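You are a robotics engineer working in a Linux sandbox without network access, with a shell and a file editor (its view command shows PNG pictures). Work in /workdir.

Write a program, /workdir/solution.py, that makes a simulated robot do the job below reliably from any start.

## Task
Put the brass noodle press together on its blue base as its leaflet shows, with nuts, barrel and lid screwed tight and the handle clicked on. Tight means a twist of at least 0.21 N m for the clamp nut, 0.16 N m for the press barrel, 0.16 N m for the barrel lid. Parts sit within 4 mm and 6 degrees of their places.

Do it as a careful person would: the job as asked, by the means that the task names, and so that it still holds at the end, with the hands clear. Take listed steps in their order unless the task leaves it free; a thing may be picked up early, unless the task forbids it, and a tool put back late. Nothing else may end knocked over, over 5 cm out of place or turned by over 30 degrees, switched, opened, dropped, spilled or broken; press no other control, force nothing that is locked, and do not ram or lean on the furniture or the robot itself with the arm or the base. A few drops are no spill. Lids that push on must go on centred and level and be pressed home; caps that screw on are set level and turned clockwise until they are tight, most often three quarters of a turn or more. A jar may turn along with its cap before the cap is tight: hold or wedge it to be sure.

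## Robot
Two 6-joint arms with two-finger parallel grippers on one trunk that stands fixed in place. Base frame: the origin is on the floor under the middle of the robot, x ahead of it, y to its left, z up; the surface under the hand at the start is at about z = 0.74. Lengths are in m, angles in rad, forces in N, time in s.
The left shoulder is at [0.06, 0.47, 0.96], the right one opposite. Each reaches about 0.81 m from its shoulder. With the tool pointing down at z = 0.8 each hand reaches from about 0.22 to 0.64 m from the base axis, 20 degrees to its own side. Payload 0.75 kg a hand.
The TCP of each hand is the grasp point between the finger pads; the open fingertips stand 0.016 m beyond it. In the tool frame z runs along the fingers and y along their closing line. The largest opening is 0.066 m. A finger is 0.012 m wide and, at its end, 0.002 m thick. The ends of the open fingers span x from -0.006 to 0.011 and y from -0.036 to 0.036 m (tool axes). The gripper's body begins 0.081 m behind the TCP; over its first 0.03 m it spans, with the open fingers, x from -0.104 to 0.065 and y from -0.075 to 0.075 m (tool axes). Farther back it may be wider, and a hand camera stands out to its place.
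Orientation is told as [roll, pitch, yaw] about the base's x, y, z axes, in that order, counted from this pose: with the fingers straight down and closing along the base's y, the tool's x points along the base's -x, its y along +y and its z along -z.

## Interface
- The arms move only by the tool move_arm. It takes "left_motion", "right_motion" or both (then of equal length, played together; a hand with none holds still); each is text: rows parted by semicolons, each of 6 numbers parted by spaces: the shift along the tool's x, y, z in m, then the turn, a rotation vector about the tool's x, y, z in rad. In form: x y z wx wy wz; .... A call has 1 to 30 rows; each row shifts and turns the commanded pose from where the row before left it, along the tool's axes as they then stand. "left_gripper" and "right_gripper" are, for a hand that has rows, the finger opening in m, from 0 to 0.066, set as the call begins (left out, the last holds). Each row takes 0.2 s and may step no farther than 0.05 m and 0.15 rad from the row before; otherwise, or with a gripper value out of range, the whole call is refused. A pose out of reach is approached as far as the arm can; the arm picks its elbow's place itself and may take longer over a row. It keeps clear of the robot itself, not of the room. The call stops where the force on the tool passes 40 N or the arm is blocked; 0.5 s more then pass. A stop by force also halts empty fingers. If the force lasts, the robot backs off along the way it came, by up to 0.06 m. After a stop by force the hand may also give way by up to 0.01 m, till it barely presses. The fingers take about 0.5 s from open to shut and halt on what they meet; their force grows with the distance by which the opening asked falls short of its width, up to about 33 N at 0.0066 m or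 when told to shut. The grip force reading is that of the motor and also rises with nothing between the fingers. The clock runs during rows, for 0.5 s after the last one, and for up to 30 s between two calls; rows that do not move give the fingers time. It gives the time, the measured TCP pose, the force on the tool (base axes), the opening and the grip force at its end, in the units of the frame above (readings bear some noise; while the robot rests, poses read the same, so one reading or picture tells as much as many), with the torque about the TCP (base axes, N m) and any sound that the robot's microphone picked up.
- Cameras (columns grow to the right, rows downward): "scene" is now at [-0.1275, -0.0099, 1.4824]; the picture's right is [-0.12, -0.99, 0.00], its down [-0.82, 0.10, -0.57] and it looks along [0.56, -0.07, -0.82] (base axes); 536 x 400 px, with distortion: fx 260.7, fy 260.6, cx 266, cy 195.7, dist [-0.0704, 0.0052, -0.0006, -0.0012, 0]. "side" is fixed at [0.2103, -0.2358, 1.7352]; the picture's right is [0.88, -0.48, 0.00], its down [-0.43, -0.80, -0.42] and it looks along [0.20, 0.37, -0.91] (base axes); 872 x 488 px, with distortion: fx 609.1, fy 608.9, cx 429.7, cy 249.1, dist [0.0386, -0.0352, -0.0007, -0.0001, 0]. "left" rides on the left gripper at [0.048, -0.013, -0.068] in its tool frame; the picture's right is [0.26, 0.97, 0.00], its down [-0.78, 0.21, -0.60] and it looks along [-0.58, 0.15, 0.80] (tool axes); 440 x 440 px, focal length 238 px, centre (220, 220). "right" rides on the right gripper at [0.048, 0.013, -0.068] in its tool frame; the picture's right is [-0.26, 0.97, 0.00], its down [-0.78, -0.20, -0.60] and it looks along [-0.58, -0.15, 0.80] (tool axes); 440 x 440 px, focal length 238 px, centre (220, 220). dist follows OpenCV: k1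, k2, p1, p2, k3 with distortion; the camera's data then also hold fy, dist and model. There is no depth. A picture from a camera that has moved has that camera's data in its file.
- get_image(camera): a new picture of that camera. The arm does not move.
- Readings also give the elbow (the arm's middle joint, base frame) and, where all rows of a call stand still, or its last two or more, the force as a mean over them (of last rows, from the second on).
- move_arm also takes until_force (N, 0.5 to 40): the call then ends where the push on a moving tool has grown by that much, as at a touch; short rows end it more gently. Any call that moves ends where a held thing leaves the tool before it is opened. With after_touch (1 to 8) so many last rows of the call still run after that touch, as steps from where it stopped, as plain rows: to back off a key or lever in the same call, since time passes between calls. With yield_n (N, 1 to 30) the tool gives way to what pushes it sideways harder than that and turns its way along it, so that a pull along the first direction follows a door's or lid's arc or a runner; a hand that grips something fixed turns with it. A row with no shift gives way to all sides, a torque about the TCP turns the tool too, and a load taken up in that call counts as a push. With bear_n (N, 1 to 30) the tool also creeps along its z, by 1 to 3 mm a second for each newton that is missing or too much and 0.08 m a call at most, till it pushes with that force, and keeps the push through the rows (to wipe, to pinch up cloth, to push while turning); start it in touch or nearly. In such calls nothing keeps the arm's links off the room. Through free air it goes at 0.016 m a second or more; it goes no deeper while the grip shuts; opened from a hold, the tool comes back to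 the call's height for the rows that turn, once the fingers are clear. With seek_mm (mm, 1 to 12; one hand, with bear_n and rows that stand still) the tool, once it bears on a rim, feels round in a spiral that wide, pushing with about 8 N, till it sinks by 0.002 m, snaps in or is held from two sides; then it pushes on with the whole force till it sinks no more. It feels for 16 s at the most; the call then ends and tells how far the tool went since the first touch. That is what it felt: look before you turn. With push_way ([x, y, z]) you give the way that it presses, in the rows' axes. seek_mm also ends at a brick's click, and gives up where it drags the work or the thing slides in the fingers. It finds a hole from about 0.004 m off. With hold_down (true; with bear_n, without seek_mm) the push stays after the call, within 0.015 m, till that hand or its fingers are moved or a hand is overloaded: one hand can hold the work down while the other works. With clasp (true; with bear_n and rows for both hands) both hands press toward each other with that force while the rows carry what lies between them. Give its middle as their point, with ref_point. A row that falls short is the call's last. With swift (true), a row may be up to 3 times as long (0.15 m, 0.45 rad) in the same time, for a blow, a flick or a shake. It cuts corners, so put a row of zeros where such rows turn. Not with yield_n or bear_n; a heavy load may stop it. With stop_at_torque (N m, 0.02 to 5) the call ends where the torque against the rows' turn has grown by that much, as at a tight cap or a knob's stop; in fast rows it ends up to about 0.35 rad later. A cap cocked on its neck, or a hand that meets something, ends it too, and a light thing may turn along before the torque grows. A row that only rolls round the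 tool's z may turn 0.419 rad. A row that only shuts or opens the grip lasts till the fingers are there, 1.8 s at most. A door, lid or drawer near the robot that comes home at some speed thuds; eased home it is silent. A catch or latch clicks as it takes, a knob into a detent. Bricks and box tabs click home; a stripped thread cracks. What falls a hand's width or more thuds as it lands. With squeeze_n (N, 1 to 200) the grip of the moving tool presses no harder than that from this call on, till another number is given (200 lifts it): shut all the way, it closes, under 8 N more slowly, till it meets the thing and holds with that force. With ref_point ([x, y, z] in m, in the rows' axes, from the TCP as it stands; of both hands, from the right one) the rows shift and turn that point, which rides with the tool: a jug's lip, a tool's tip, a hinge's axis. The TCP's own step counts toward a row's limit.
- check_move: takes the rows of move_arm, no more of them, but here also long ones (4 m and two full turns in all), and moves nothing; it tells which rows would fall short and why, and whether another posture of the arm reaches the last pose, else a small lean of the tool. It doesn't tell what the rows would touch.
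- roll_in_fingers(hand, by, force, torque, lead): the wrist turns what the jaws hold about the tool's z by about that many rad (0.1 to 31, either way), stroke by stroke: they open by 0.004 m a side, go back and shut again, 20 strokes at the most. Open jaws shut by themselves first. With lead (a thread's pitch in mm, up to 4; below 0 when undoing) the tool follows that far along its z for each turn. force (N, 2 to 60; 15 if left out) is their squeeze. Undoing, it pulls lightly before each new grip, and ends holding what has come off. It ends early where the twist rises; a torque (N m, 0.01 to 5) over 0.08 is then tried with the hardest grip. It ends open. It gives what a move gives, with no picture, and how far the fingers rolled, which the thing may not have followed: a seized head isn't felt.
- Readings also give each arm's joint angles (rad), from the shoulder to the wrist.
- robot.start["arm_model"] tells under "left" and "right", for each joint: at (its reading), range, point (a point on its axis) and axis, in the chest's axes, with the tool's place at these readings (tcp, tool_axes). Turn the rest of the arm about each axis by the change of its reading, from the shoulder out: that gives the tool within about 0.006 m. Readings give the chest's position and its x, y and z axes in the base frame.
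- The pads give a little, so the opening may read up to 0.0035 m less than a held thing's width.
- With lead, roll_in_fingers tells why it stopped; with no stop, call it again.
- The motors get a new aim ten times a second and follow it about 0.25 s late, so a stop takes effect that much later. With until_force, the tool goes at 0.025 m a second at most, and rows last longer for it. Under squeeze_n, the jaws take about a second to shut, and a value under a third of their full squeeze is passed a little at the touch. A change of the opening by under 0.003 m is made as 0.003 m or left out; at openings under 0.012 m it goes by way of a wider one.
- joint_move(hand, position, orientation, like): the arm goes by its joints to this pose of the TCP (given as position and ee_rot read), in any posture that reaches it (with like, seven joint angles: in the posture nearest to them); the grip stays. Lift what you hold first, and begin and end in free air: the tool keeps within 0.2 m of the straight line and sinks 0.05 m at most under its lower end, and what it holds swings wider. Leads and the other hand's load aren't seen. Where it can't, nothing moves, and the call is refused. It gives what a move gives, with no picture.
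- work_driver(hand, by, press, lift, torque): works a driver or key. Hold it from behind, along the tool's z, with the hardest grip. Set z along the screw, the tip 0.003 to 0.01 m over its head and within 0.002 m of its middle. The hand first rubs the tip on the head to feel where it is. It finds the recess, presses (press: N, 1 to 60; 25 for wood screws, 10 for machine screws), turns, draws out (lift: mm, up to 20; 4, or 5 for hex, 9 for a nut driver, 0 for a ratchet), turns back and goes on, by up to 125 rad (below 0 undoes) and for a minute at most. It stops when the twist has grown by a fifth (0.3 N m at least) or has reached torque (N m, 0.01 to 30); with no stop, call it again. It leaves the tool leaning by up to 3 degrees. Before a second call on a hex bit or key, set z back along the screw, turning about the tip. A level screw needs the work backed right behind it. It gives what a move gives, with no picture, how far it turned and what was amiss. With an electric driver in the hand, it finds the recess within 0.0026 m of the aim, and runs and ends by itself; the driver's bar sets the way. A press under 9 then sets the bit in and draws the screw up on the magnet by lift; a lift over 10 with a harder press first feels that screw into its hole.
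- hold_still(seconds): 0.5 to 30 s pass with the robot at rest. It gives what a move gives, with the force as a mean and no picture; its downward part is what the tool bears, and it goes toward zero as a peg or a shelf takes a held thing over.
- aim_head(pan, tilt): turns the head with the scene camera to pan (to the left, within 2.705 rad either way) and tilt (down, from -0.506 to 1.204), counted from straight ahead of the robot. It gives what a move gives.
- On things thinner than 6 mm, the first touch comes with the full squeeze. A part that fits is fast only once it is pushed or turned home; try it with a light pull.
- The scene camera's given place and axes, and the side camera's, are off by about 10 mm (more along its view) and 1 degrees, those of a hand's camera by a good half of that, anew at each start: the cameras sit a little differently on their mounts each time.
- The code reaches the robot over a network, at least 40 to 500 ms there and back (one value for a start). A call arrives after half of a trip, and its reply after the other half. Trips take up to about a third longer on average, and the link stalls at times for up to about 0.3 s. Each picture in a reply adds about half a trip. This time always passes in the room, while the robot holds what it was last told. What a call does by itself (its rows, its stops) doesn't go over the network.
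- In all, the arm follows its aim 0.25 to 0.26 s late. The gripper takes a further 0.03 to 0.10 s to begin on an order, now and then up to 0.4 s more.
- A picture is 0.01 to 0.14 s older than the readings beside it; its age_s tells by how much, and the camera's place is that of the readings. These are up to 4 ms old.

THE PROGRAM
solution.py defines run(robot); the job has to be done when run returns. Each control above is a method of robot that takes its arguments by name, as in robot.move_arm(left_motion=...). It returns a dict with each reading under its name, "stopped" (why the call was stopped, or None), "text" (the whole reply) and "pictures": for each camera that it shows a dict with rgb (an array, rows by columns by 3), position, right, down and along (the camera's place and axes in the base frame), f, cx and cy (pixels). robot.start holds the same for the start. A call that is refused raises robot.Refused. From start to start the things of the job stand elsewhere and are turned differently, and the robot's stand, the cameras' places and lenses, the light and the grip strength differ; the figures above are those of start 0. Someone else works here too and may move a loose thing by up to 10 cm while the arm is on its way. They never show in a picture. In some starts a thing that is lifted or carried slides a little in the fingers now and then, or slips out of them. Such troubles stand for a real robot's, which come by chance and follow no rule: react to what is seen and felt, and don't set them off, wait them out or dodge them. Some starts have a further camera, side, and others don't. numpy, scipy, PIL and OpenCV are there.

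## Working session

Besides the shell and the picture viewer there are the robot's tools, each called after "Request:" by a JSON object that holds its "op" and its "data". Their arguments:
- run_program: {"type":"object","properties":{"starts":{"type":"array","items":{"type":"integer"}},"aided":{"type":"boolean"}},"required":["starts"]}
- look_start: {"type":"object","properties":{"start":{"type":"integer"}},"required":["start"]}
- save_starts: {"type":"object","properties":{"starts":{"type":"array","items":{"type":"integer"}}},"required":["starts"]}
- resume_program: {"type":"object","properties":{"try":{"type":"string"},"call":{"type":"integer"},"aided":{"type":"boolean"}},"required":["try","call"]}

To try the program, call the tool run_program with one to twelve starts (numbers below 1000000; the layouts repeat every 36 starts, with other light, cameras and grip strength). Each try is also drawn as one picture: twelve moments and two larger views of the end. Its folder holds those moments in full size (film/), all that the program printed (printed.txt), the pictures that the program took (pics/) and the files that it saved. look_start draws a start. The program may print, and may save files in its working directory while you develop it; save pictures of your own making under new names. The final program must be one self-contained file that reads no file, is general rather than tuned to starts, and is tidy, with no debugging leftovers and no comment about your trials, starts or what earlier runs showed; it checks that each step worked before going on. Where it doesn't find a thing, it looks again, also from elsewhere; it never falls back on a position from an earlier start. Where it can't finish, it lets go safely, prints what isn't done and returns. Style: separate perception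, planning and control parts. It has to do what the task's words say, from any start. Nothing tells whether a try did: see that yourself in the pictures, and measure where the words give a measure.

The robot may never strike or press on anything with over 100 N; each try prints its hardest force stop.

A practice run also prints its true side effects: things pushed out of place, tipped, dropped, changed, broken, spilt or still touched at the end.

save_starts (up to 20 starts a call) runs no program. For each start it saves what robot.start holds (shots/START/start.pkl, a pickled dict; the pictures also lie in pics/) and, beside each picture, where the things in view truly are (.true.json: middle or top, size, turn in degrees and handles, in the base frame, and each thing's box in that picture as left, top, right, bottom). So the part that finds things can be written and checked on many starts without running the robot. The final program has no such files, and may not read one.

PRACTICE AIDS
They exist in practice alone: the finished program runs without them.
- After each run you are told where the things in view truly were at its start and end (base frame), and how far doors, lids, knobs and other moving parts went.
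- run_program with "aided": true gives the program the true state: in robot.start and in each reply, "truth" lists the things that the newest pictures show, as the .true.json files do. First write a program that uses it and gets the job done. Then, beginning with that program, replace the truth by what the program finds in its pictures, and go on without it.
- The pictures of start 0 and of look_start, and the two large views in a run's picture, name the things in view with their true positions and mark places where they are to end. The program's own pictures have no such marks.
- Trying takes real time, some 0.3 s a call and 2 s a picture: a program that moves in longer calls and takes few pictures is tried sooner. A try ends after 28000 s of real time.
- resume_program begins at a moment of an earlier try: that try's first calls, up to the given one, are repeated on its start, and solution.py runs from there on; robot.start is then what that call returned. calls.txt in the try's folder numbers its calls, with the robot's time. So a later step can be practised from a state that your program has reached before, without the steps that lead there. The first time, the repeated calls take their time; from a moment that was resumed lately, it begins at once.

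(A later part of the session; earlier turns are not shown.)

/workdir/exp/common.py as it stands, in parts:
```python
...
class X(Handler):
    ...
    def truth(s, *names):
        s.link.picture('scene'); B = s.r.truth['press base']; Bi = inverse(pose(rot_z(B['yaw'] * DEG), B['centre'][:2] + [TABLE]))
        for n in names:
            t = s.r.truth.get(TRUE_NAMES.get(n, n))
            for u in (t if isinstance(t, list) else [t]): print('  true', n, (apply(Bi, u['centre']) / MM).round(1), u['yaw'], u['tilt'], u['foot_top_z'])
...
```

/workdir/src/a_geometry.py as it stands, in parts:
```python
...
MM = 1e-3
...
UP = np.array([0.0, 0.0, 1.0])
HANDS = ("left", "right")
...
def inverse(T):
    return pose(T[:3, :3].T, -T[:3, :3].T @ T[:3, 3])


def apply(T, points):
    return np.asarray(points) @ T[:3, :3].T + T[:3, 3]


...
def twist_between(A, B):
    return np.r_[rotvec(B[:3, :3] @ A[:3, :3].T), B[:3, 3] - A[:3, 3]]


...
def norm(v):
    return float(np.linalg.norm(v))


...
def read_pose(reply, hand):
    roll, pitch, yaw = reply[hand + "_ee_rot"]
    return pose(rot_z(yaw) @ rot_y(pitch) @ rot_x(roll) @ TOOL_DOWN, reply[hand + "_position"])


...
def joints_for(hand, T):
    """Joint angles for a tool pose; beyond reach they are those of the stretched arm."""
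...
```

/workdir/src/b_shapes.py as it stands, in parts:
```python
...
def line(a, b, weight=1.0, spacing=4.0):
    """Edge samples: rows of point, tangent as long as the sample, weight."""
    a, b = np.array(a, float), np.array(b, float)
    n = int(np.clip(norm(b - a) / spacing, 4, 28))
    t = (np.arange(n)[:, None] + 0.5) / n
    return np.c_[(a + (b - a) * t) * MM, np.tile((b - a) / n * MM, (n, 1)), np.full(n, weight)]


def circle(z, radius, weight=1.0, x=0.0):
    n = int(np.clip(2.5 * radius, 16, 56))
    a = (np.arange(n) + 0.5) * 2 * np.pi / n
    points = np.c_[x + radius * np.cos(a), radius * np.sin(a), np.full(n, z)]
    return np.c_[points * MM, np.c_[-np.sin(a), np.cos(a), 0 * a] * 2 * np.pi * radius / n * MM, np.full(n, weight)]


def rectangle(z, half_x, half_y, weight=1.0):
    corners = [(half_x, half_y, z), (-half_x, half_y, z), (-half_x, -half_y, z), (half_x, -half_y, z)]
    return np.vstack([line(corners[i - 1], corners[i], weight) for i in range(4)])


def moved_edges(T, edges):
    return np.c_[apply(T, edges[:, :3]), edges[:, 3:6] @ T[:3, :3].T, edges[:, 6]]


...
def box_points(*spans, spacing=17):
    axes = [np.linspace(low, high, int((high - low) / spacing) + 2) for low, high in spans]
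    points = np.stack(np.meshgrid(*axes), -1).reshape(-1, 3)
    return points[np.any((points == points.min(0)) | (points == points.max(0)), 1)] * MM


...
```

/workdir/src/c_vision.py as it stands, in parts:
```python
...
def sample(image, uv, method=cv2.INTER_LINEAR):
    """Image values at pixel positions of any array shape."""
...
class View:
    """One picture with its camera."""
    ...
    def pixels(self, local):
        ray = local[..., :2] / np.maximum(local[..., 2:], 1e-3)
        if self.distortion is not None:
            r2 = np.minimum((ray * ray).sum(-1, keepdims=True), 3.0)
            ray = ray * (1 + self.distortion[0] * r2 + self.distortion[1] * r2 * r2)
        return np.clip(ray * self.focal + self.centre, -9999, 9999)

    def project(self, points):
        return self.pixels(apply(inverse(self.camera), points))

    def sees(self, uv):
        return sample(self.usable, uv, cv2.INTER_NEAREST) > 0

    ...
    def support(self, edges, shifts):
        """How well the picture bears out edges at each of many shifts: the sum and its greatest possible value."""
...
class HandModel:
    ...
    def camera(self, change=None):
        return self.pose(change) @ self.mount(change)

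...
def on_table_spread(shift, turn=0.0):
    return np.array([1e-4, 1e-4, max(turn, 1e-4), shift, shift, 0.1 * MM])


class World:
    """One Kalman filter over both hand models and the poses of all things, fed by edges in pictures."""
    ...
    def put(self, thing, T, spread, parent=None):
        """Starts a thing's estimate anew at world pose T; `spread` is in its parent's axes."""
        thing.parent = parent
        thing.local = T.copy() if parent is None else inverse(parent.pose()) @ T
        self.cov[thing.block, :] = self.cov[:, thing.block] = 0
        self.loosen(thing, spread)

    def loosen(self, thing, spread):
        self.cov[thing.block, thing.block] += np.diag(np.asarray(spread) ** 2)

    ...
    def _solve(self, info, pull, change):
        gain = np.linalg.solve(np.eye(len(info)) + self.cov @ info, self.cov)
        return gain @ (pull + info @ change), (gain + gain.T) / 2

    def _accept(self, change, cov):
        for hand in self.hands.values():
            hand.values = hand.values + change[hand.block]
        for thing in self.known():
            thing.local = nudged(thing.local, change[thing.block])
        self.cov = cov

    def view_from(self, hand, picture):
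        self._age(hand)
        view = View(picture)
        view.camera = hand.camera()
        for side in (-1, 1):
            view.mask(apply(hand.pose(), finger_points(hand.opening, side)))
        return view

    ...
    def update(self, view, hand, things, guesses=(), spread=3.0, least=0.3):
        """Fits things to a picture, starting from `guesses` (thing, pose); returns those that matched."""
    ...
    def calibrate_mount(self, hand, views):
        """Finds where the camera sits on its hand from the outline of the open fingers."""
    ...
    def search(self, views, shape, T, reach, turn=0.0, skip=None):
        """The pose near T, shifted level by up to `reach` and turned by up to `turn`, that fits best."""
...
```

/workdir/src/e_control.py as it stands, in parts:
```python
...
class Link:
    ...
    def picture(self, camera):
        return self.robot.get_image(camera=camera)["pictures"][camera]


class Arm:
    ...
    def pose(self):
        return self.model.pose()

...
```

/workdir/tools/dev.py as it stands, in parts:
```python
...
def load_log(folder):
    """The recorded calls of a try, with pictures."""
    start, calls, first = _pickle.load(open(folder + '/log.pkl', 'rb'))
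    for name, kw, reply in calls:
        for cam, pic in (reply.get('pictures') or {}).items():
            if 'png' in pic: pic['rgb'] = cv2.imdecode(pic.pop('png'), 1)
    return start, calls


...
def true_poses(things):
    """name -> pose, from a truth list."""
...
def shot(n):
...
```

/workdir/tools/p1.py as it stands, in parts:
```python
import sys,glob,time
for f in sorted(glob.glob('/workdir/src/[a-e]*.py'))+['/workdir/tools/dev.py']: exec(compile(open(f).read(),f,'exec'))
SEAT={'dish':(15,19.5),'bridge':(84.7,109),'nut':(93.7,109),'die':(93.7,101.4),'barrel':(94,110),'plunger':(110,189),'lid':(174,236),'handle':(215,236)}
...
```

Request:
{"op": "run_program", "data": {"starts": [37,38,39,41,43,50,54,58,60,62,71,47], "aided": true}}

```text
start 37: the program ran to its end; ended at 97 s after 41 calls; force stops 0; side effects: none; picture: runs/015_start37/film.png
truly, at the start (base frame, m): press base middle [0.46, 0.075, 0.794], turned -90.0 degrees; enamel dish middle [0.481, 0.328, 0.755], turned 4.0 degrees; press bridge middle [0.337, 0.299, 0.748], turned 109.0 degrees; pierced die middle [0.393, -0.122, 0.748], turned -48.0 degrees; plunger middle [0.447, -0.195, 0.803], turned 178.0 degrees; clamp nut middle [0.491, -0.088, 0.747], turned -87.0 degrees; clamp nut middle [0.322, 0.159, 0.747], turned -31.0 degrees; press barrel middle [0.559, -0.184, 0.767], turned -82.0 degrees; barrel lid middle [0.575, 0.097, 0.749], turned -165.0 degrees; cross handle middle [0.269, -0.049, 0.754], turned 34.0 degrees; flame spreader middle [0.325, -0.315, 0.754], turned -90.0 degrees; pot stand middle [0.485, -0.38, 0.811], turned -90.0 degrees; filler cap middle [0.325, -0.4, 0.748], turned 90.0 degrees
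truly, at the end (base frame, m): press base middle [0.46, 0.075, 0.794], turned -90.0 degrees; enamel dish middle [0.481, 0.328, 0.755], turned 4.0 degrees; press bridge middle [0.337, 0.299, 0.748], turned 109.0 degrees; pierced die middle [0.393, -0.122, 0.748], turned -48.0 degrees; plunger middle [0.447, -0.195, 0.803], turned 178.0 degrees; clamp nut middle [0.491, -0.088, 0.747], turned -87.0 degrees; clamp nut middle [0.322, 0.159, 0.747], turned -31.0 degrees; press barrel middle [0.559, -0.184, 0.767], turned -82.0 degrees; barrel lid middle [0.575, 0.097, 0.749], turned -165.0 degrees; cross handle middle [0.269, -0.049, 0.754], turned 34.0 degrees; flame spreader middle [0.325, -0.315, 0.754], turned -90.0 degrees; pot stand middle [0.485, -0.38, 0.811], turned -90.0 degrees; filler cap middle [0.325, -0.4, 0.748], turned 90.0 degrees
0.72/0.73 0.76/0.75 0.72/0.60 0.76 0.71 0.74 0.75 0.73 0.56 0.71/0.64 0.73/0.70 0.72/0.69 0.00 0.00 0.00 0.72 0.82 0.66 96.2

start 38: the program ran to its end; ended at 80 s after 41 calls; force stops 0; side effects: none; picture: runs/015_start38/film.png
truly, at the start (base frame, m): press base middle [0.534, 0.121, 0.794], turned -91.0 degrees; enamel dish middle [0.493, 0.315, 0.755], turned 120.0 degrees; press bridge middle [0.34, 0.301, 0.748], turned -70.0 degrees; pierced die middle [0.618, -0.214, 0.748], turned -164.0 degrees; plunger middle [0.52, -0.228, 0.803], turned -81.0 degrees; clamp nut middle [0.338, 0.092, 0.747], turned -75.0 degrees; clamp nut middle [0.288, -0.076, 0.747], turned 86.0 degrees; press barrel middle [0.542, -0.106, 0.767], turned -141.0 degrees; barrel lid middle [0.394, 0.006, 0.749], turned -33.0 degrees; cross handle middle [0.391, -0.104, 0.754], turned 21.0 degrees; flame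 spreader middle [0.325, -0.315, 0.754], turned -90.0 degrees; pot stand middle [0.485, -0.38, 0.811], turned -90.0 degrees; filler cap middle [0.325, -0.4, 0.748], turned 90.0 degrees; wick knob middle [0.325, -0.475, 0.749], turned 90.0 degrees
truly, at the end (base frame, m): press base middle [0.534, 0.121, 0.794], turned -91.0 degrees; enamel dish middle [0.493, 0.315, 0.755], turned 120.0 degrees; press bridge middle [0.34, 0.301, 0.748], turned -70.0 degrees; pierced die middle [0.618, -0.214, 0.748], turned -164.0 degrees; plunger middle [0.52, -0.228, 0.803], turned -81.0 degrees; clamp nut middle [0.338, 0.092, 0.747], turned -75.0 degrees; clamp nut middle [0.288, -0.076, 0.747], turned 86.0 degrees; press barrel middle [0.542, -0.106, 0.767], turned -141.0 degrees; barrel lid middle [0.394, 0.006, 0.749], turned -33.0 degrees; cross handle middle [0.391, -0.104, 0.754], turned 21.0 degrees; flame spreader middle [0.325, -0.315, 0.754], turned -90.0 degrees; pot stand middle [0.485, -0.38, 0.811], turned -90.0 degrees; filler cap middle [0.325, -0.4, 0.748], turned 90.0 degrees
0.72/0.66 0.79/0.75 0.75/0.61 0.68 0.66 0.69 0.74 0.69 0.76 0.68/0.75 0.78/0.73 0.65/0.79 0.00 0.00 0.00 0.76 0.76 0.00 79.5

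start 39: the program ran to its end; ended at 88 s after 42 calls; force stops 0; side effects: none; picture: runs/015_start39/film.png
truly, at the start (base frame, m): press base middle [0.459, -0.093, 0.794], turned -87.0 degrees; enamel dish middle [0.546, 0.109, 0.755], turned 1.0 degrees; press bridge middle [0.357, 0.153, 0.748], turned -68.0 degrees; pierced die middle [0.58, -0.096, 0.748], turned -49.0 degrees; plunger middle [0.372, -0.298, 0.803], turned 16.0 degrees; clamp nut middle [0.332, -0.028, 0.747], turned 130.0 degrees; clamp nut middle [0.291, -0.116, 0.747], turned 33.0 degrees; press barrel middle [0.501, -0.288, 0.767], turned -15.0 degrees; barrel lid middle [0.607, -0.3, 0.749], turned 73.0 degrees; cross handle middle [0.309, -0.213, 0.754], turned -142.0 degrees; pot stand middle [0.485, -0.48, 0.811], turned -90.0 degrees; flame spreader middle [0.325, -0.415, 0.754], turned -90.0 degrees; filler cap middle [0.325, -0.5, 0.748], turned 90.0 degrees; wick knob middle [0.325, -0.575, 0.749], turned 90.0 degrees; press leaflet middle [0.767, 0.011, 0.873], turned -103.0 degrees
truly, at the end (base frame, m): press base middle [0.459, -0.093, 0.794], turned -87.0 degrees; enamel dish middle [0.546, 0.109, 0.755], turned 1.0 degrees; press bridge middle [0.357, 0.153, 0.748], turned -68.0 degrees; pierced die middle [0.58, -0.096, 0.748], turned -49.0 degrees; plunger middle [0.372, -0.298, 0.803], turned 16.0 degrees; clamp nut middle [0.332, -0.028, 0.747], turned 130.0 degrees; clamp nut middle [0.291, -0.116, 0.747], turned 33.0 degrees; press barrel middle [0.501, -0.288, 0.767], turned -15.0 degrees; barrel lid middle [0.607, -0.3, 0.749], turned 73.0 degrees; cross handle middle [0.309, -0.213, 0.754], turned -142.0 degrees; flame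 spreader middle [0.325, -0.415, 0.754], turned -90.0 degrees
0.73/0.70 0.76/0.74 0.76/0.66 0.00 0.00 0.00 0.73 0.74 0.00 0.64/0.72 0.77/0.71 0.74/0.70 0.81 0.78 0.74 0.72 0.71 0.66 88.0

start 41: the program ran to its end; ended at 83 s after 41 calls; force stops 0; side effects: none; picture: runs/015_start41/film.png
truly, at the start (base frame, m): press base middle [0.566, 0.066, 0.794], turned -99.0 degrees; enamel dish middle [0.553, 0.279, 0.755], turned -100.0 degrees; press bridge middle [0.386, 0.235, 0.748], turned -70.0 degrees; pierced die middle [0.557, -0.272, 0.748], turned -128.0 degrees; plunger middle [0.663, -0.287, 0.803], turned 36.0 degrees; clamp nut middle [0.44, 0.097, 0.747], turned -129.0 degrees; clamp nut middle [0.404, -0.004, 0.747], turned 165.0 degrees; press barrel middle [0.627, -0.185, 0.767], turned -176.0 degrees; barrel lid middle [0.395, -0.183, 0.749], turned 1.0 degrees; cross handle middle [0.486, -0.102, 0.754], turned 164.0 degrees; stove tank middle [0.51, -0.675, 0.798], turned -90.0 degrees; wick knob middle [0.375, -0.525, 0.749], turned 90.0 degrees; filler cap middle [0.375, -0.45, 0.748], turned 90.0 degrees; pot stand middle [0.535, -0.43, 0.811], turned -90.0 degrees; press leaflet middle [0.773, 0.086, 0.873], turned -91.0 degrees
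truly, at the end (base frame, m): press base middle [0.566, 0.066, 0.794], turned -99.0 degrees; enamel dish middle [0.553, 0.279, 0.755], turned -100.0 degrees; press bridge middle [0.386, 0.235, 0.748], turned -70.0 degrees; pierced die middle [0.557, -0.272, 0.748], turned -128.0 degrees; plunger middle [0.663, -0.287, 0.803], turned 36.0 degrees; clamp nut middle [0.44, 0.097, 0.747], turned -129.0 degrees; clamp nut middle [0.404, -0.004, 0.747], turned 165.0 degrees; press barrel middle [0.627, -0.185, 0.767], turned -176.0 degrees; barrel lid middle [0.395, -0.183, 0.749], turned 1.0 degrees; cross handle middle [0.486, -0.102, 0.754], turned 164.0 degrees; flame spreader middle [0.375, -0.365, 0.754], turned -90.0 degrees; pot stand middle [0.535, -0.43, 0.811], turned -90.0 degrees; filler cap middle [0.375, -0.45, 0.748], turned 90.0 degrees
0.73/0.71 0.73/0.62 0.72/0.61 0.62 0.84 0.74 0.73 0.68 0.80 0.73/0.73 0.79/0.73 0.72/0.77 0.74 0.00 0.86 0.72 0.78 0.65 83.1

start 43: the program ran to its end; ended at 83 s after 42 calls; force stops 0; side effects: none; picture: runs/015_start43/film.png
truly, at the start (base frame, m): press base middle [0.585, -0.044, 0.794], turned 95.0 degrees; enamel dish middle [0.568, 0.177, 0.755], turned 67.0 degrees; press bridge middle [0.425, 0.142, 0.748], turned -106.0 degrees; pierced die middle [0.386, -0.206, 0.748], turned 103.0 degrees; plunger middle [0.538, -0.231, 0.803], turned -32.0 degrees; clamp nut middle [0.403, -0.054, 0.747], turned 29.0 degrees; clamp nut middle [0.674, -0.282, 0.747], turned -171.0 degrees; press barrel middle [0.642, -0.206, 0.787], turned -69.0 degrees; barrel lid middle [0.561, -0.342, 0.749], turned 14.0 degrees; cross handle middle [0.464, -0.334, 0.754], turned 101.0 degrees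; flame spreader middle [0.425, -0.465, 0.754], turned -90.0 degrees; pot stand middle [0.585, -0.53, 0.811], turned -90.0 degrees; filler cap middle [0.425, -0.55, 0.748], turned 90.0 degrees
truly, at the end (base frame, m): press base middle [0.585, -0.044, 0.794], turned 95.0 degrees; enamel dish middle [0.568, 0.177, 0.755], turned 67.0 degrees; press bridge middle [0.425, 0.142, 0.748], turned -106.0 degrees; pierced die middle [0.386, -0.206, 0.748], turned 103.0 degrees; plunger middle [0.538, -0.231, 0.803], turned -32.0 degrees; clamp nut middle [0.403, -0.054, 0.747], turned 29.0 degrees; clamp nut middle [0.674, -0.282, 0.747], turned -171.0 degrees; press barrel middle [0.642, -0.206, 0.787], turned -69.0 degrees; barrel lid middle [0.561, -0.342, 0.749], turned 14.0 degrees; cross handle middle [0.464, -0.334, 0.754], turned 101.0 degrees
0.72/0.70 0.75/0.72 0.73/0.67 0.66 0.56 0.83 0.74 0.80 0.70 0.65/0.70 0.72/0.60 0.68/0.70 0.57 0.00 0.74 0.72 0.76 0.66 83.0

start 50: the program ran to its end; ended at 87 s after 41 calls; force stops 0; side effects: none; picture: runs/015_start50/film.png
truly, at the start (base frame, m): press base middle [0.505, 0.091, 0.794], turned -84.0 degrees; enamel dish middle [0.492, 0.3, 0.755], turned -175.0 degrees; press bridge middle [0.349, 0.226, 0.748], turned 77.0 degrees; pierced die middle [0.353, 0.008, 0.748], turned -49.0 degrees; plunger middle [0.415, -0.057, 0.803], turned 98.0 degrees; clamp nut middle [0.443, -0.144, 0.747], turned -121.0 degrees; clamp nut middle [0.368, 0.071, 0.747], turned 114.0 degrees; press barrel middle [0.557, -0.091, 0.767], turned 128.0 degrees; barrel lid middle [0.582, -0.2, 0.749], turned -175.0 degrees; cross handle middle [0.315, -0.171, 0.754], turned 104.0 degrees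; flame spreader middle [0.325, -0.315, 0.754], turned -90.0 degrees; pot stand middle [0.485, -0.38, 0.811], turned -90.0 degrees
truly, at the end (base frame, m): press base middle [0.505, 0.091, 0.794], turned -84.0 degrees; enamel dish middle [0.492, 0.3, 0.755], turned -175.0 degrees; press bridge middle [0.349, 0.226, 0.748], turned 77.0 degrees; pierced die middle [0.353, 0.008, 0.748], turned -49.0 degrees; plunger middle [0.415, -0.057, 0.803], turned 98.0 degrees; clamp nut middle [0.443, -0.144, 0.747], turned -121.0 degrees; clamp nut middle [0.368, 0.071, 0.747], turned 114.0 degrees; press barrel middle [0.557, -0.091, 0.767], turned 128.0 degrees; barrel lid middle [0.582, -0.2, 0.749], turned -175.0 degrees; cross handle middle [0.315, -0.171, 0.754], turned 104.0 degrees; flame spreader middle [0.325, -0.315, 0.754], turned -90.0 degrees; pot stand middle [0.485, -0.38, 0.811], turned -90.0 degrees; filler cap middle [0.325, -0.4, 0.748], turned 90.0 degrees
0.61/0.73 0.79/0.75 0.73/0.63 0.73 0.78 0.76 0.77 0.73 0.73 0.69/0.72 0.74/0.76 0.75/0.78 0.00 0.00 0.00 0.72 0.81 0.82 87.0

start 54: the program ran to its end; ended at 94 s after 41 calls; force stops 0; side effects: none; picture: runs/015_start54/film.png
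truly, at the start (base frame, m): press base middle [0.591, -0.086, 0.794], turned 7.0 degrees; enamel dish middle [0.627, 0.149, 0.755], turned -163.0 degrees; press bridge middle [0.424, 0.123, 0.748], turned -78.0 degrees; pierced die middle [0.427, -0.146, 0.748], turned 169.0 degrees; plunger middle [0.562, -0.201, 0.803], turned 76.0 degrees; clamp nut middle [0.521, 0.032, 0.747], turned 78.0 degrees; clamp nut middle [0.426, -0.08, 0.747], turned 82.0 degrees; press barrel middle [0.675, -0.219, 0.767], turned -173.0 degrees; barrel lid middle [0.466, -0.227, 0.749], turned 76.0 degrees; cross handle middle [0.472, -0.32, 0.754], turned 25.0 degrees; flame spreader middle [0.425, -0.415, 0.754], turned -90.0 degrees; pot stand middle [0.585, -0.48, 0.811], turned -90.0 degrees; filler cap middle [0.425, -0.5, 0.748], turned 90.0 degrees
truly, at the end (base frame, m): press base middle [0.591, -0.086, 0.794], turned 7.0 degrees; enamel dish middle [0.627, 0.149, 0.755], turned -163.0 degrees; press bridge middle [0.424, 0.123, 0.748], turned -78.0 degrees; pierced die middle [0.427, -0.146, 0.748], turned 169.0 degrees; plunger middle [0.562, -0.201, 0.803], turned 76.0 degrees; clamp nut middle [0.521, 0.032, 0.747], turned 78.0 degrees; clamp nut middle [0.426, -0.08, 0.747], turned 82.0 degrees; press barrel middle [0.675, -0.219, 0.767], turned -173.0 degrees; barrel lid middle [0.466, -0.227, 0.749], turned 76.0 degrees; cross handle middle [0.472, -0.32, 0.754], turned 25.0 degrees; flame spreader middle [0.425, -0.415, 0.754], turned -90.0 degrees
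0.69/0.73 0.73/0.75 0.73/0.77 0.00 0.00 0.50 0.75 0.83 0.00 0.70/0.70 0.72/0.63 0.74/0.71 0.60 0.77 0.71 0.86 0.79 0.68 93.1

start 58: the program ran to its end; ended at 83 s after 41 calls; force stops 0; side effects: none; picture: runs/015_start58/film.png
truly, at the start (base frame, m): press base middle [0.51, 0.075, 0.794], turned -90.0 degrees; enamel dish middle [0.57, 0.271, 0.755], turned 103.0 degrees; press bridge middle [0.447, 0.292, 0.748], turned -85.0 degrees; pierced die middle [0.353, -0.091, 0.748], turned -36.0 degrees; plunger middle [0.584, -0.152, 0.803], turned -91.0 degrees; clamp nut middle [0.351, 0.368, 0.747], turned 31.0 degrees; clamp nut middle [0.369, 0.011, 0.747], turned -82.0 degrees; press barrel middle [0.489, -0.094, 0.767], turned -58.0 degrees; barrel lid middle [0.496, -0.195, 0.749], turned -73.0 degrees; cross handle middle [0.37, -0.207, 0.754], turned -142.0 degrees; flame spreader middle [0.375, -0.315, 0.754], turned -90.0 degrees; pot stand middle [0.535, -0.38, 0.811], turned -90.0 degrees; filler cap middle [0.375, -0.4, 0.748], turned 90.0 degrees; wick knob middle [0.375, -0.475, 0.749], turned 90.0 degrees
truly, at the end (base frame, m): press base middle [0.51, 0.075, 0.794], turned -90.0 degrees; enamel dish middle [0.57, 0.271, 0.755], turned 103.0 degrees; press bridge middle [0.447, 0.292, 0.748], turned -85.0 degrees; pierced die middle [0.353, -0.091, 0.748], turned -36.0 degrees; plunger middle [0.584, -0.152, 0.803], turned -91.0 degrees; clamp nut middle [0.351, 0.368, 0.747], turned 31.0 degrees; clamp nut middle [0.369, 0.011, 0.747], turned -82.0 degrees; press barrel middle [0.489, -0.094, 0.767], turned -58.0 degrees; barrel lid middle [0.496, -0.195, 0.749], turned -73.0 degrees; cross handle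 middle [0.37, -0.207, 0.754], turned -142.0 degrees; flame spreader middle [0.375, -0.315, 0.754], turned -90.0 degrees; filler cap middle [0.375, -0.4, 0.748], turned 90.0 degrees; pot stand middle [0.535, -0.38, 0.811], turned -90.0 degrees
0.68/0.69 0.79/0.74 0.78/0.63 0.72 0.73 0.77 0.73 0.75 0.73 0.73/0.73 0.79/0.71 0.74/0.76 0.77 0.00 0.00 0.71 0.83 0.71 83.0

start 60: the program ran to its end; ended at 83 s after 41 calls; force stops 0; side effects: none; picture: runs/015_start60/film.png
truly, at the start (base frame, m): press base middle [0.528, -0.083, 0.794], turned -87.0 degrees; enamel dish middle [0.622, 0.093, 0.755], turned -94.0 degrees; press bridge middle [0.371, 0.091, 0.748], turned -98.0 degrees; pierced die middle [0.619, -0.385, 0.748], turned -46.0 degrees; plunger middle [0.412, -0.17, 0.803], turned -106.0 degrees; clamp nut middle [0.416, -0.069, 0.747], turned -177.0 degrees; clamp nut middle [0.6, 0.187, 0.747], turned -114.0 degrees; press barrel middle [0.552, -0.259, 0.767], turned 25.0 degrees; barrel lid middle [0.508, -0.37, 0.749], turned 1.0 degrees; cross handle middle [0.376, -0.36, 0.754], turned -40.0 degrees; flame spreader middle [0.375, -0.465, 0.754], turned -90.0 degrees
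truly, at the end (base frame, m): press base middle [0.528, -0.083, 0.794], turned -87.0 degrees; enamel dish middle [0.622, 0.093, 0.755], turned -94.0 degrees; press bridge middle [0.371, 0.091, 0.748], turned -98.0 degrees; pierced die middle [0.619, -0.385, 0.748], turned -46.0 degrees; plunger middle [0.412, -0.17, 0.803], turned -106.0 degrees; clamp nut middle [0.416, -0.069, 0.747], turned -177.0 degrees; clamp nut middle [0.6, 0.187, 0.747], turned -114.0 degrees; press barrel middle [0.552, -0.259, 0.767], turned 25.0 degrees; barrel lid middle [0.508, -0.37, 0.749], turned 1.0 degrees; cross handle middle [0.376, -0.36, 0.754], turned -40.0 degrees; flame spreader middle [0.375, -0.465, 0.754], turned -90.0 degrees
0.65/0.59 0.74/0.68 0.72/0.59 0.67 0.00 0.00 0.70 0.71 0.64 0.66/0.65 0.74/0.67 0.70/0.60 0.63 0.54 0.68 0.69 0.71 0.58 82.8

start 62: the program ran to its end; ended at 86 s after 41 calls; force stops 0; side effects: none; picture: runs/015_start62/film.png
truly, at the start (base frame, m): press base middle [0.532, 0.072, 0.794], turned -95.0 degrees; enamel dish middle [0.498, 0.266, 0.755], turned 3.0 degrees; press bridge middle [0.374, 0.259, 0.748], turned -78.0 degrees; pierced die middle [0.601, -0.091, 0.748], turned 116.0 degrees; plunger middle [0.396, 0.009, 0.803], turned -155.0 degrees; clamp nut middle [0.414, 0.086, 0.747], turned 176.0 degrees; clamp nut middle [0.357, 0.113, 0.747], turned 72.0 degrees; press barrel middle [0.473, -0.115, 0.767], turned -23.0 degrees; barrel lid middle [0.568, -0.235, 0.749], turned -85.0 degrees; cross handle middle [0.335, -0.111, 0.754], turned 68.0 degrees; flame spreader middle [0.375, -0.315, 0.754], turned -90.0 degrees; pot stand middle [0.535, -0.38, 0.811], turned -90.0 degrees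; filler cap middle [0.375, -0.4, 0.748], turned 90.0 degrees; wick knob middle [0.375, -0.475, 0.749], turned 90.0 degrees
truly, at the end (base frame, m): press base middle [0.532, 0.072, 0.794], turned -95.0 degrees; enamel dish middle [0.498, 0.266, 0.755], turned 3.0 degrees; press bridge middle [0.374, 0.259, 0.748], turned -78.0 degrees; pierced die middle [0.601, -0.091, 0.748], turned 116.0 degrees; plunger middle [0.396, 0.009, 0.803], turned -155.0 degrees; clamp nut middle [0.414, 0.086, 0.747], turned 176.0 degrees; clamp nut middle [0.357, 0.113, 0.747], turned 72.0 degrees; press barrel middle [0.473, -0.115, 0.767], turned -23.0 degrees; barrel lid middle [0.568, -0.235, 0.749], turned -85.0 degrees; cross handle middle [0.335, -0.111, 0.754], turned 68.0 degrees; flame spreader middle [0.375, -0.315, 0.754], turned -90.0 degrees; filler cap middle [0.375, -0.4, 0.748], turned 90.0 degrees; pot stand middle [0.535, -0.38, 0.811], turned -90.0 degrees
0.74/0.68 0.79/0.72 0.75/0.68 0.66 0.83 0.74 0.78 0.74 0.76 0.71/0.75 0.78/0.74 0.75/0.72 0.76 0.00 0.85 0.75 0.81 0.00 85.7

start 71: the program ran to its end; ended at 92 s after 41 calls; force stops 0; side effects: none; picture: runs/015_start71/film.png
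truly, at the start (base frame, m): press base middle [0.583, 0.03, 0.794], turned -83.0 degrees; enamel dish middle [0.555, 0.243, 0.755], turned -159.0 degrees; press bridge middle [0.399, 0.063, 0.748], turned 47.0 degrees; pierced die middle [0.403, -0.148, 0.748], turned 44.0 degrees; plunger middle [0.471, -0.082, 0.803], turned 166.0 degrees; clamp nut middle [0.635, -0.146, 0.747], turned 140.0 degrees; clamp nut middle [0.45, 0.227, 0.747], turned -76.0 degrees; press barrel middle [0.64, -0.297, 0.767], turned 99.0 degrees; barrel lid middle [0.538, -0.161, 0.749], turned -151.0 degrees; cross handle middle [0.382, -0.261, 0.754], turned -1.0 degrees; flame spreader middle [0.375, -0.415, 0.754], turned -90.0 degrees; pot stand middle [0.535, -0.48, 0.811], turned -90.0 degrees; filler cap middle [0.375, -0.5, 0.748], turned 90.0 degrees
truly, at the end (base frame, m): press base middle [0.583, 0.03, 0.794], turned -83.0 degrees; enamel dish middle [0.555, 0.243, 0.755], turned -159.0 degrees; press bridge middle [0.399, 0.063, 0.748], turned 47.0 degrees; pierced die middle [0.403, -0.148, 0.748], turned 44.0 degrees; plunger middle [0.471, -0.082, 0.803], turned 166.0 degrees; clamp nut middle [0.635, -0.146, 0.747], turned 140.0 degrees; clamp nut middle [0.45, 0.227, 0.747], turned -76.0 degrees; press barrel middle [0.64, -0.297, 0.767], turned 99.0 degrees; barrel lid middle [0.538, -0.161, 0.749], turned -151.0 degrees; cross handle middle [0.382, -0.261, 0.754], turned -1.0 degrees; flame spreader middle [0.375, -0.415, 0.754], turned -90.0 degrees
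0.68/0.72 0.76/0.73 0.77/0.67 0.73 0.60 0.77 0.78 0.73 0.76 0.69/0.70 0.74/0.76 0.70/0.75 0.74 0.00 0.71 0.71 0.00 0.00 91.9

start 47: the program ran to its end; ended at 88 s after 41 calls; force stops 0; side effects: none; picture: runs/015_start47/film.png
truly, at the start (base frame, m): press base middle [0.429, 0.111, 0.794], turned -96.0 degrees; enamel dish middle [0.484, 0.357, 0.755], turned -155.0 degrees; press bridge middle [0.288, 0.313, 0.748], turned -80.0 degrees; pierced die middle [0.536, -0.186, 0.748], turned -50.0 degrees; plunger middle [0.293, -0.196, 0.803], turned 9.0 degrees; clamp nut middle [0.244, 0.15, 0.747], turned -105.0 degrees; clamp nut middle [0.425, -0.072, 0.747], turned 139.0 degrees; press barrel middle [0.498, -0.062, 0.767], turned 84.0 degrees; barrel lid middle [0.44, -0.168, 0.749], turned -6.0 degrees; cross handle middle [0.287, -0.05, 0.754], turned 17.0 degrees; pot stand middle [0.435, -0.33, 0.811], turned -90.0 degrees; flame spreader middle [0.275, -0.265, 0.754], turned -90.0 degrees; filler cap middle [0.275, -0.35, 0.748], turned 90.0 degrees; wick knob middle [0.275, -0.425, 0.749], turned 90.0 degrees
truly, at the end (base frame, m): press base middle [0.429, 0.111, 0.794], turned -96.0 degrees; enamel dish middle [0.484, 0.357, 0.755], turned -155.0 degrees; press bridge middle [0.288, 0.313, 0.748], turned -80.0 degrees; pierced die middle [0.536, -0.186, 0.748], turned -50.0 degrees; plunger middle [0.293, -0.196, 0.803], turned 9.0 degrees; clamp nut middle [0.244, 0.15, 0.747], turned -105.0 degrees; clamp nut middle [0.425, -0.072, 0.747], turned 139.0 degrees; press barrel middle [0.498, -0.062, 0.767], turned 84.0 degrees; barrel lid middle [0.44, -0.168, 0.749], turned -6.0 degrees; cross handle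 middle [0.287, -0.05, 0.754], turned 17.0 degrees; flame spreader middle [0.275, -0.265, 0.754], turned -90.0 degrees; pot stand middle [0.435, -0.33, 0.811], turned -90.0 degrees; filler cap middle [0.275, -0.35, 0.748], turned 90.0 degrees; wick knob middle [0.275, -0.425, 0.749], turned 90.0 degrees
0.73/0.69 0.78/0.80 0.77/0.76 0.76 0.78 0.80 0.74 0.67 0.69 0.62/0.69 0.77/0.80 0.73/0.63 0.00 0.00 0.00 0.67 0.79 0.00 87.6
```

```bash
cd /workdir && cat > tools/sv.py <<'EOF'
# replays a survey log offline: returns world, views, true poses (moved into the estimate's frame)
import glob
exec(''.join(open(f).read() for f in sorted(glob.glob('/workdir/src/*.py')))+open('/workdir/tools/dev.py').read())
NAMES=['base','dish','bridge','nut 1','nut 2','die','barrel','plunger','lid','handle','stand','leaflet','spreader','cap','knob']
def survey_log(n, names=None):
    start,calls=load_log('/workdir/runs/015_start%d'%n)
    W=World(start,names or ['base']); b=W['base']; views=[]; truth=list(start['truth']); count={'left':0,'right':0}
    for h in HANDS: W.calibrate_mount(W.hands[h],[View(start['pictures'][h])])
    for name,kw,rep in calls:
        for t in rep.get('truth') or []:
            if not any(u['name']==t['name'] and norm(np.array(u['centre'])-t['centre'])<.005 for u in truth): truth.append(t)
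    P=true_poses(truth)
    W.put(b,P['base'],on_table_spread(.001,.005))
    for name,kw,rep in calls:
        if name!='get_image':
            for h,m in W.hands.items(): m.joints=joints_for(h,read_pose(rep,h)); m.opening=rep[h+'_width']
        elif kw['camera']=='scene': scene=View(rep['pictures']['scene'])
        else:
            h=kw['camera']; v=W.view_from(W.hands[h],rep['pictures'][h]); i=count[h]; count[h]+=1; g=[]
            if i==0: keep=b.local.copy(); cov=W.cov[b.block,b.block].copy(); W.loosen(b,on_table_spread(.02,.1))
            if i<3: sc,T=W.search([v],b.shape,b.pose(),.05 if i==0 else .015,.15 if i==0 else .05,b); g=[(b,T)]
            W.update(v,W.hands[h],[b],g,6 if i==0 else 4 if i<3 else 3)
            if i==0:
                H=np.zeros_like(W.cov); H[b.block,b.block]=np.linalg.inv(cov); pull=np.zeros(len(H)); pull[b.block]=H[b.block,b.block]@twist_between(b.local,keep)
                W._accept(*W._solve(H,pull,np.zeros(len(H)))); v.camera=W.hands[h].camera()
            v.hand=h; views.append(v)
    return W,views,P,scene
STARTS=[37,38,39,41,43,50,54,58,60,62,71,47]
EOF
cat > v/s2.py <<'EOF'
exec(open('/workdir/tools/sv.py').read())
W,views,P,scene=survey_log(39)
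ims=[cv2.resize(v.rgb[...,::-1],None,fx=.7,fy=.7,interpolation=cv2.INTER_AREA) for v in views]
cv2.imwrite('v/m.png',np.vstack([np.hstack(ims[i:i+6]) for i in (0,6,12)]))
EOF
python3 v/s2.py
```

```text
(no output)
```

View /workdir/v/m.png

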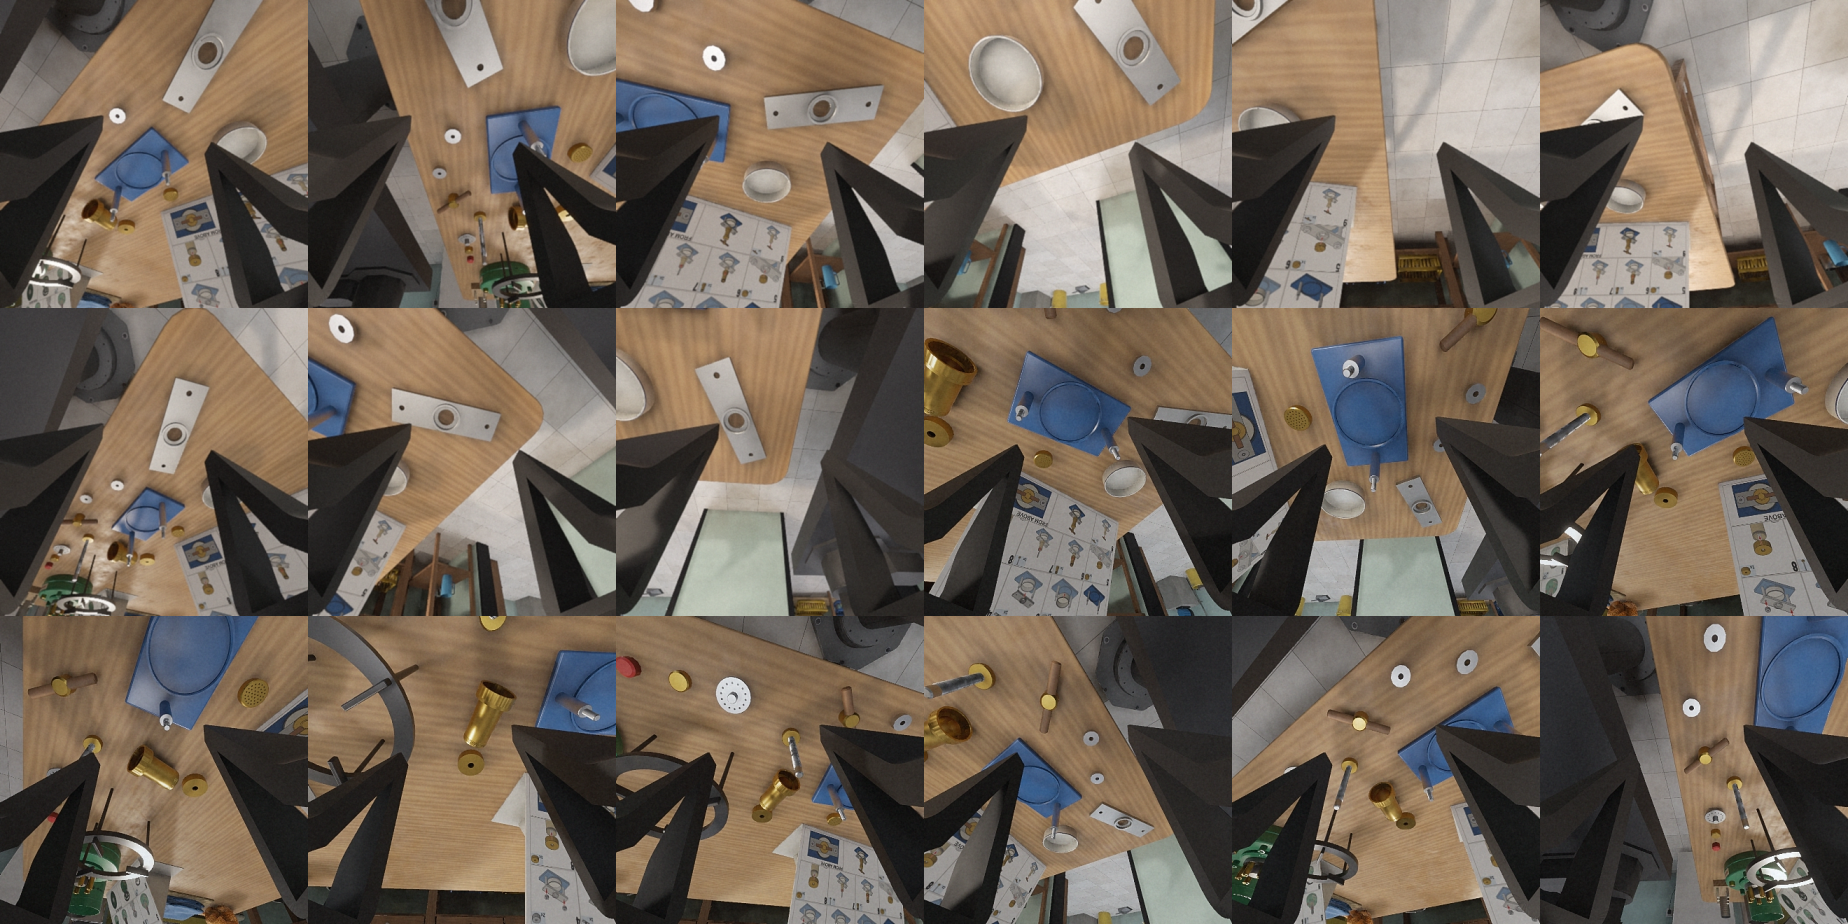

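```bash
cd /workdir && cat > v/s3.py <<'EOF'
exec(open('/workdir/tools/sv.py').read())
import pickle
rel={}
for n in range(36):
    s,P=shot(n)
    for k in P: rel.setdefault(k.split()[0],[]).append(P[k][:2,3]-P['base'][:2,3])
for k,v in rel.items(): print(k,np.min(v,0).round(2),np.max(v,0).round(2))
pts={'nut':(9.5,15),'lid':(17,19),'die':(12,16),'dish':(25,3),'handle':(5,28),'plunger':(11.5,13.5),'small 1':(15,12),'small 2':(7,16),'small 3':(6,18),'base':(30,15),'bridge':(0,9),'wood':(22,0)}
out={k:[] for k in pts}
for n in STARTS:
    W,views,P,scene=survey_log(n)
    for v in views:
        g=np.stack(np.meshgrid(np.arange(-.2,.12,.01),np.arange(-.3,.3,.01),[0]),-1).reshape(-1,3)+P['base'][:3,3]
        uv=v.project(g); k=v.sees(uv)&(apply(inverse(v.camera),g)[:,2]>.02)
        if k.sum()<50: continue
        for name,T in P.items():
            key=name if name in pts else name.split()[0]
            if key not in pts: continue
            r,z=pts[key]; p=circle(z,r)[:,:3] if key!='bridge' else rectangle(9,55,20)[:,:3]
            for key,p in [(key,p)]+([('wood',circle(0,40)[:,:3])] if key=='nut' else []):
                p=apply(T,p); loc=apply(inverse(v.camera),p); uv=v.pixels(loc)
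                if v.sees(uv).all() and .02<loc[:,2].min() and norm(loc[0])<.42:
                    out[key].append(np.r_[np.median(sample(v.rgb,uv),0),n,v.hand=='left'])
pickle.dump(out,open('v/col.pkl','wb'))
for k,v in out.items():
    v=np.array(v)[:,:3]+6; f=np.c_[np.log(v[:,0]/v[:,1]),np.log(v[:,1]/v[:,2]),np.log(v[:,1]/v[:,2])-1.0*np.log(v[:,0]/v[:,1]),v.max(1)]
    print(k,len(v),*[np.percentile(c,[2,10,50,90,98]).round(2) for c in f.T])
EOF
python3 v/s3.py
```

```text
base [0. 0.] [0. 0.]
dish [-0.07  0.18] [0.18 0.3 ]
bridge [-0.19  0.03] [0.01 0.25]
die [-0.2  -0.34] [0.14 0.2 ]
plunger [-0.16 -0.35] [0.18 0.08]
nut [-0.27 -0.31] [0.18 0.3 ]
barrel [-0.23 -0.37] [0.27 0.14]
lid [-0.17 -0.31] [0.22 0.02]
handle [-0.23 -0.3 ] [-0.01 -0.06]
small [-0.22 -0.6 ] [-0.06 -0.32]
stand [-0.06 -0.5 ] [ 0.1  -0.39]
leaflet [ 0.2  -0.07] [0.34 0.12]
nut 145 [-0.03 -0.01  0.02  0.05  0.07] [-0.03 -0.01  0.02  0.06  0.07] [-0.03 -0.02  0.    0.03  0.04] [117.  150.4 200.  248.  261. ]
lid 58 [0.02 0.09 0.2  0.24 0.25] [0.15 0.26 0.7  0.76 0.76] [0.11 0.18 0.49 0.55 0.57] [137.64 151.05 192.   252.8  260.  ]
die 59 [0.02 0.06 0.18 0.23 0.24] [0.14 0.19 0.65 0.71 0.72] [0.09 0.13 0.44 0.5  0.51] [125.08 142.4  193.   250.7  260.  ]
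dish 42 [-0.02 -0.01  0.03  0.05  0.06] [0.03 0.04 0.06 0.09 0.1 ] [0.01 0.02 0.03 0.06 0.06] [174.41 183.2  197.75 230.35 241.31]
handle 70 [0.03 0.08 0.16 0.23 0.25] [0.14 0.26 0.66 0.75 0.77] [0.08 0.17 0.48 0.54 0.59] [138.88 158.4  208.5  253.25 261.  ]
plunger 61 [0.07 0.12 0.19 0.24 0.25] [0.24 0.47 0.66 0.71 0.74] [0.16 0.35 0.46 0.51 0.54] [119.5 128.  171.5 226.5 250.1]
small 1 35 [-0.01  0.    0.02  0.05  0.06] [-0.01  0.    0.02  0.05  0.06] [-0.03 -0.02  0.    0.02  0.05] [159.36 178.8  217.   244.4  261.  ]
small 2 15 [0.04 0.06 0.13 0.2  0.2 ] [0.14 0.17 0.53 0.74 0.77] [0.1  0.1  0.39 0.56 0.58] [163.6  198.4  234.   251.6  258.48]
small 3 11 [0.35 0.52 0.63 0.74 0.8 ] [0.03 0.03 0.07 0.11 0.13] [-0.68 -0.68 -0.54 -0.46 -0.28] [170.2 187.  210.  221.5 225.1]
base 43 [-0.41 -0.39 -0.32 -0.15 -0.09] [-0.38 -0.33 -0.3  -0.2  -0.09] [-0.07 -0.05  0.03  0.08  0.09] [128.36 140.6  160.   182.5  196.32]
bridge 52 [-0.02  0.    0.03  0.05  0.07] [0.   0.02 0.04 0.09 0.1 ] [-0.01  0.    0.02  0.05  0.06] [141.05 151.1  175.   221.25 251.78]
wood 96 [0.14 0.18 0.21 0.24 0.25] [0.23 0.24 0.29 0.34 0.35] [0.04 0.05 0.08 0.12 0.14] [136.4  149.5  175.5  190.75 207.1 ]
```

```bash
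cd /workdir && cat > v/s4.py <<'EOF'
exec(open('/workdir/tools/sv.py').read())
from scipy.ndimage import maximum_filter
acc={}
def peaks(S,ax,n=6):
    m=(S==maximum_filter(S,5)); idx=np.argwhere(m); idx=idx[np.argsort(-S[m])][:n]
    return [(tuple(float(a[i]) for a,i in zip(ax,k)),round(float(S[tuple(k)]),2)) for k in idx]
spec={'stand':(np.arange(50,102,1.),np.arange(90,146,1.5)),'small 1':(np.arange(3,32,1.),np.arange(0,31,1.)),'small 2':(np.arange(3,18,1.),np.arange(0,20,1.)),'small 3':(np.arange(3,18,1.),np.arange(0,20,1.))}
xs=np.arange(-110,110,1.5); zs=np.arange(0,30,1.5); LF=0;LW=0
for n in (37,39,41,47,58,62):
    W,views,P,scene=survey_log(n)
    for name,(rs,hs) in spec.items():
        if name not in P: continue
        a=acc.setdefault(name,np.zeros((2,len(rs),len(hs))))
        for v in views:
            if norm(v.camera[:2,3]-P[name][:2,3])>.3: continue
            for i,r in enumerate(rs):
                f,p=v.support(moved_edges(P[name],circle(0,r)),np.outer(hs*MM,UP)); a[0,i]+=f; a[1,i]+=p
    if 'leaflet' in P:
        for v in views:
            sh=np.array([P['leaflet'][:3,1]*x*MM+UP*z*MM for x in xs for z in zs])
            f,p=v.support(moved_edges(P['leaflet'],line((-200,0,0),(200,0,0))),sh); LF=LF+f; LW=LW+p
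        print(n,'leaflet y axis',P['leaflet'][:3,1], P['leaflet'][:3,3])
for k,a in acc.items(): print(k,peaks(a[0]/(a[1]+1),spec[k]))
print(peaks((LF/(LW+50)).reshape(len(xs),-1),(xs,zs)))
W,views,P,scene=survey_log(39); L=P['leaflet']; ims=[]
for v in (views[13],views[14],views[4],scene):
    im=v.rgb[...,::-1].copy(); b=box_points((-210,210),(-96.5,96.5),(0,265),spacing=10); b=b[(np.isclose(b,b.min(0))|np.isclose(b,b.max(0))).sum(1)>1]
    loc=apply(inverse(v.camera),apply(L,b))
    for u in v.pixels(loc[loc[:,2]>.02]): cv2.circle(im,tuple(u.round().astype(int)),1,(0,0,255),-1)
    ims.append(cv2.resize(im,(int(im.shape[1]*440/im.shape[0]),440)))
cv2.imwrite('v/m.png',np.hstack(ims))
EOF
python3 v/s4.py
```

```text
37 leaflet y axis [ 0.9998 -0.0175  0.    ] [0.746 0.159 0.74 ]
39 leaflet y axis [ 0.9744 -0.225   0.    ] [0.767 0.011 0.74 ]
41 leaflet y axis [ 0.9998 -0.0175  0.    ] [0.773 0.086 0.74 ]
47 leaflet y axis [ 0.9998 -0.0175  0.    ] [0.693 0.216 0.74 ]
58 leaflet y axis [0.9703 0.2419 0.    ] [0.813 0.09  0.74 ]
62 leaflet y axis [0.9903 0.1392 0.    ] [0.789 0.07  0.74 ]
stand [((97.0, 130.5), 0.79), ((76.0, 130.5), 0.76), ((83.0, 115.5), 0.5), ((81.0, 138.0), 0.41), ((66.0, 90.0), 0.25), ((67.0, 97.5), 0.25)]
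small 1 [((28.0, 12.0), 0.87), ((6.0, 12.0), 0.6), ((6.0, 29.0), 0.51)]
small 2 [((13.0, 17.0), 0.85)]
small 3 [((13.0, 19.0), 0.82), ((3.0, 0.0), 0.38)]
[((-93.5, 3.0), 0.87), ((-90.5, 13.5), 0.5), ((74.5, 18.0), 0.31), ((86.5, 12.0), 0.31), ((97.0, 6.0), 0.31), ((106.0, 0.0), 0.3)]
```

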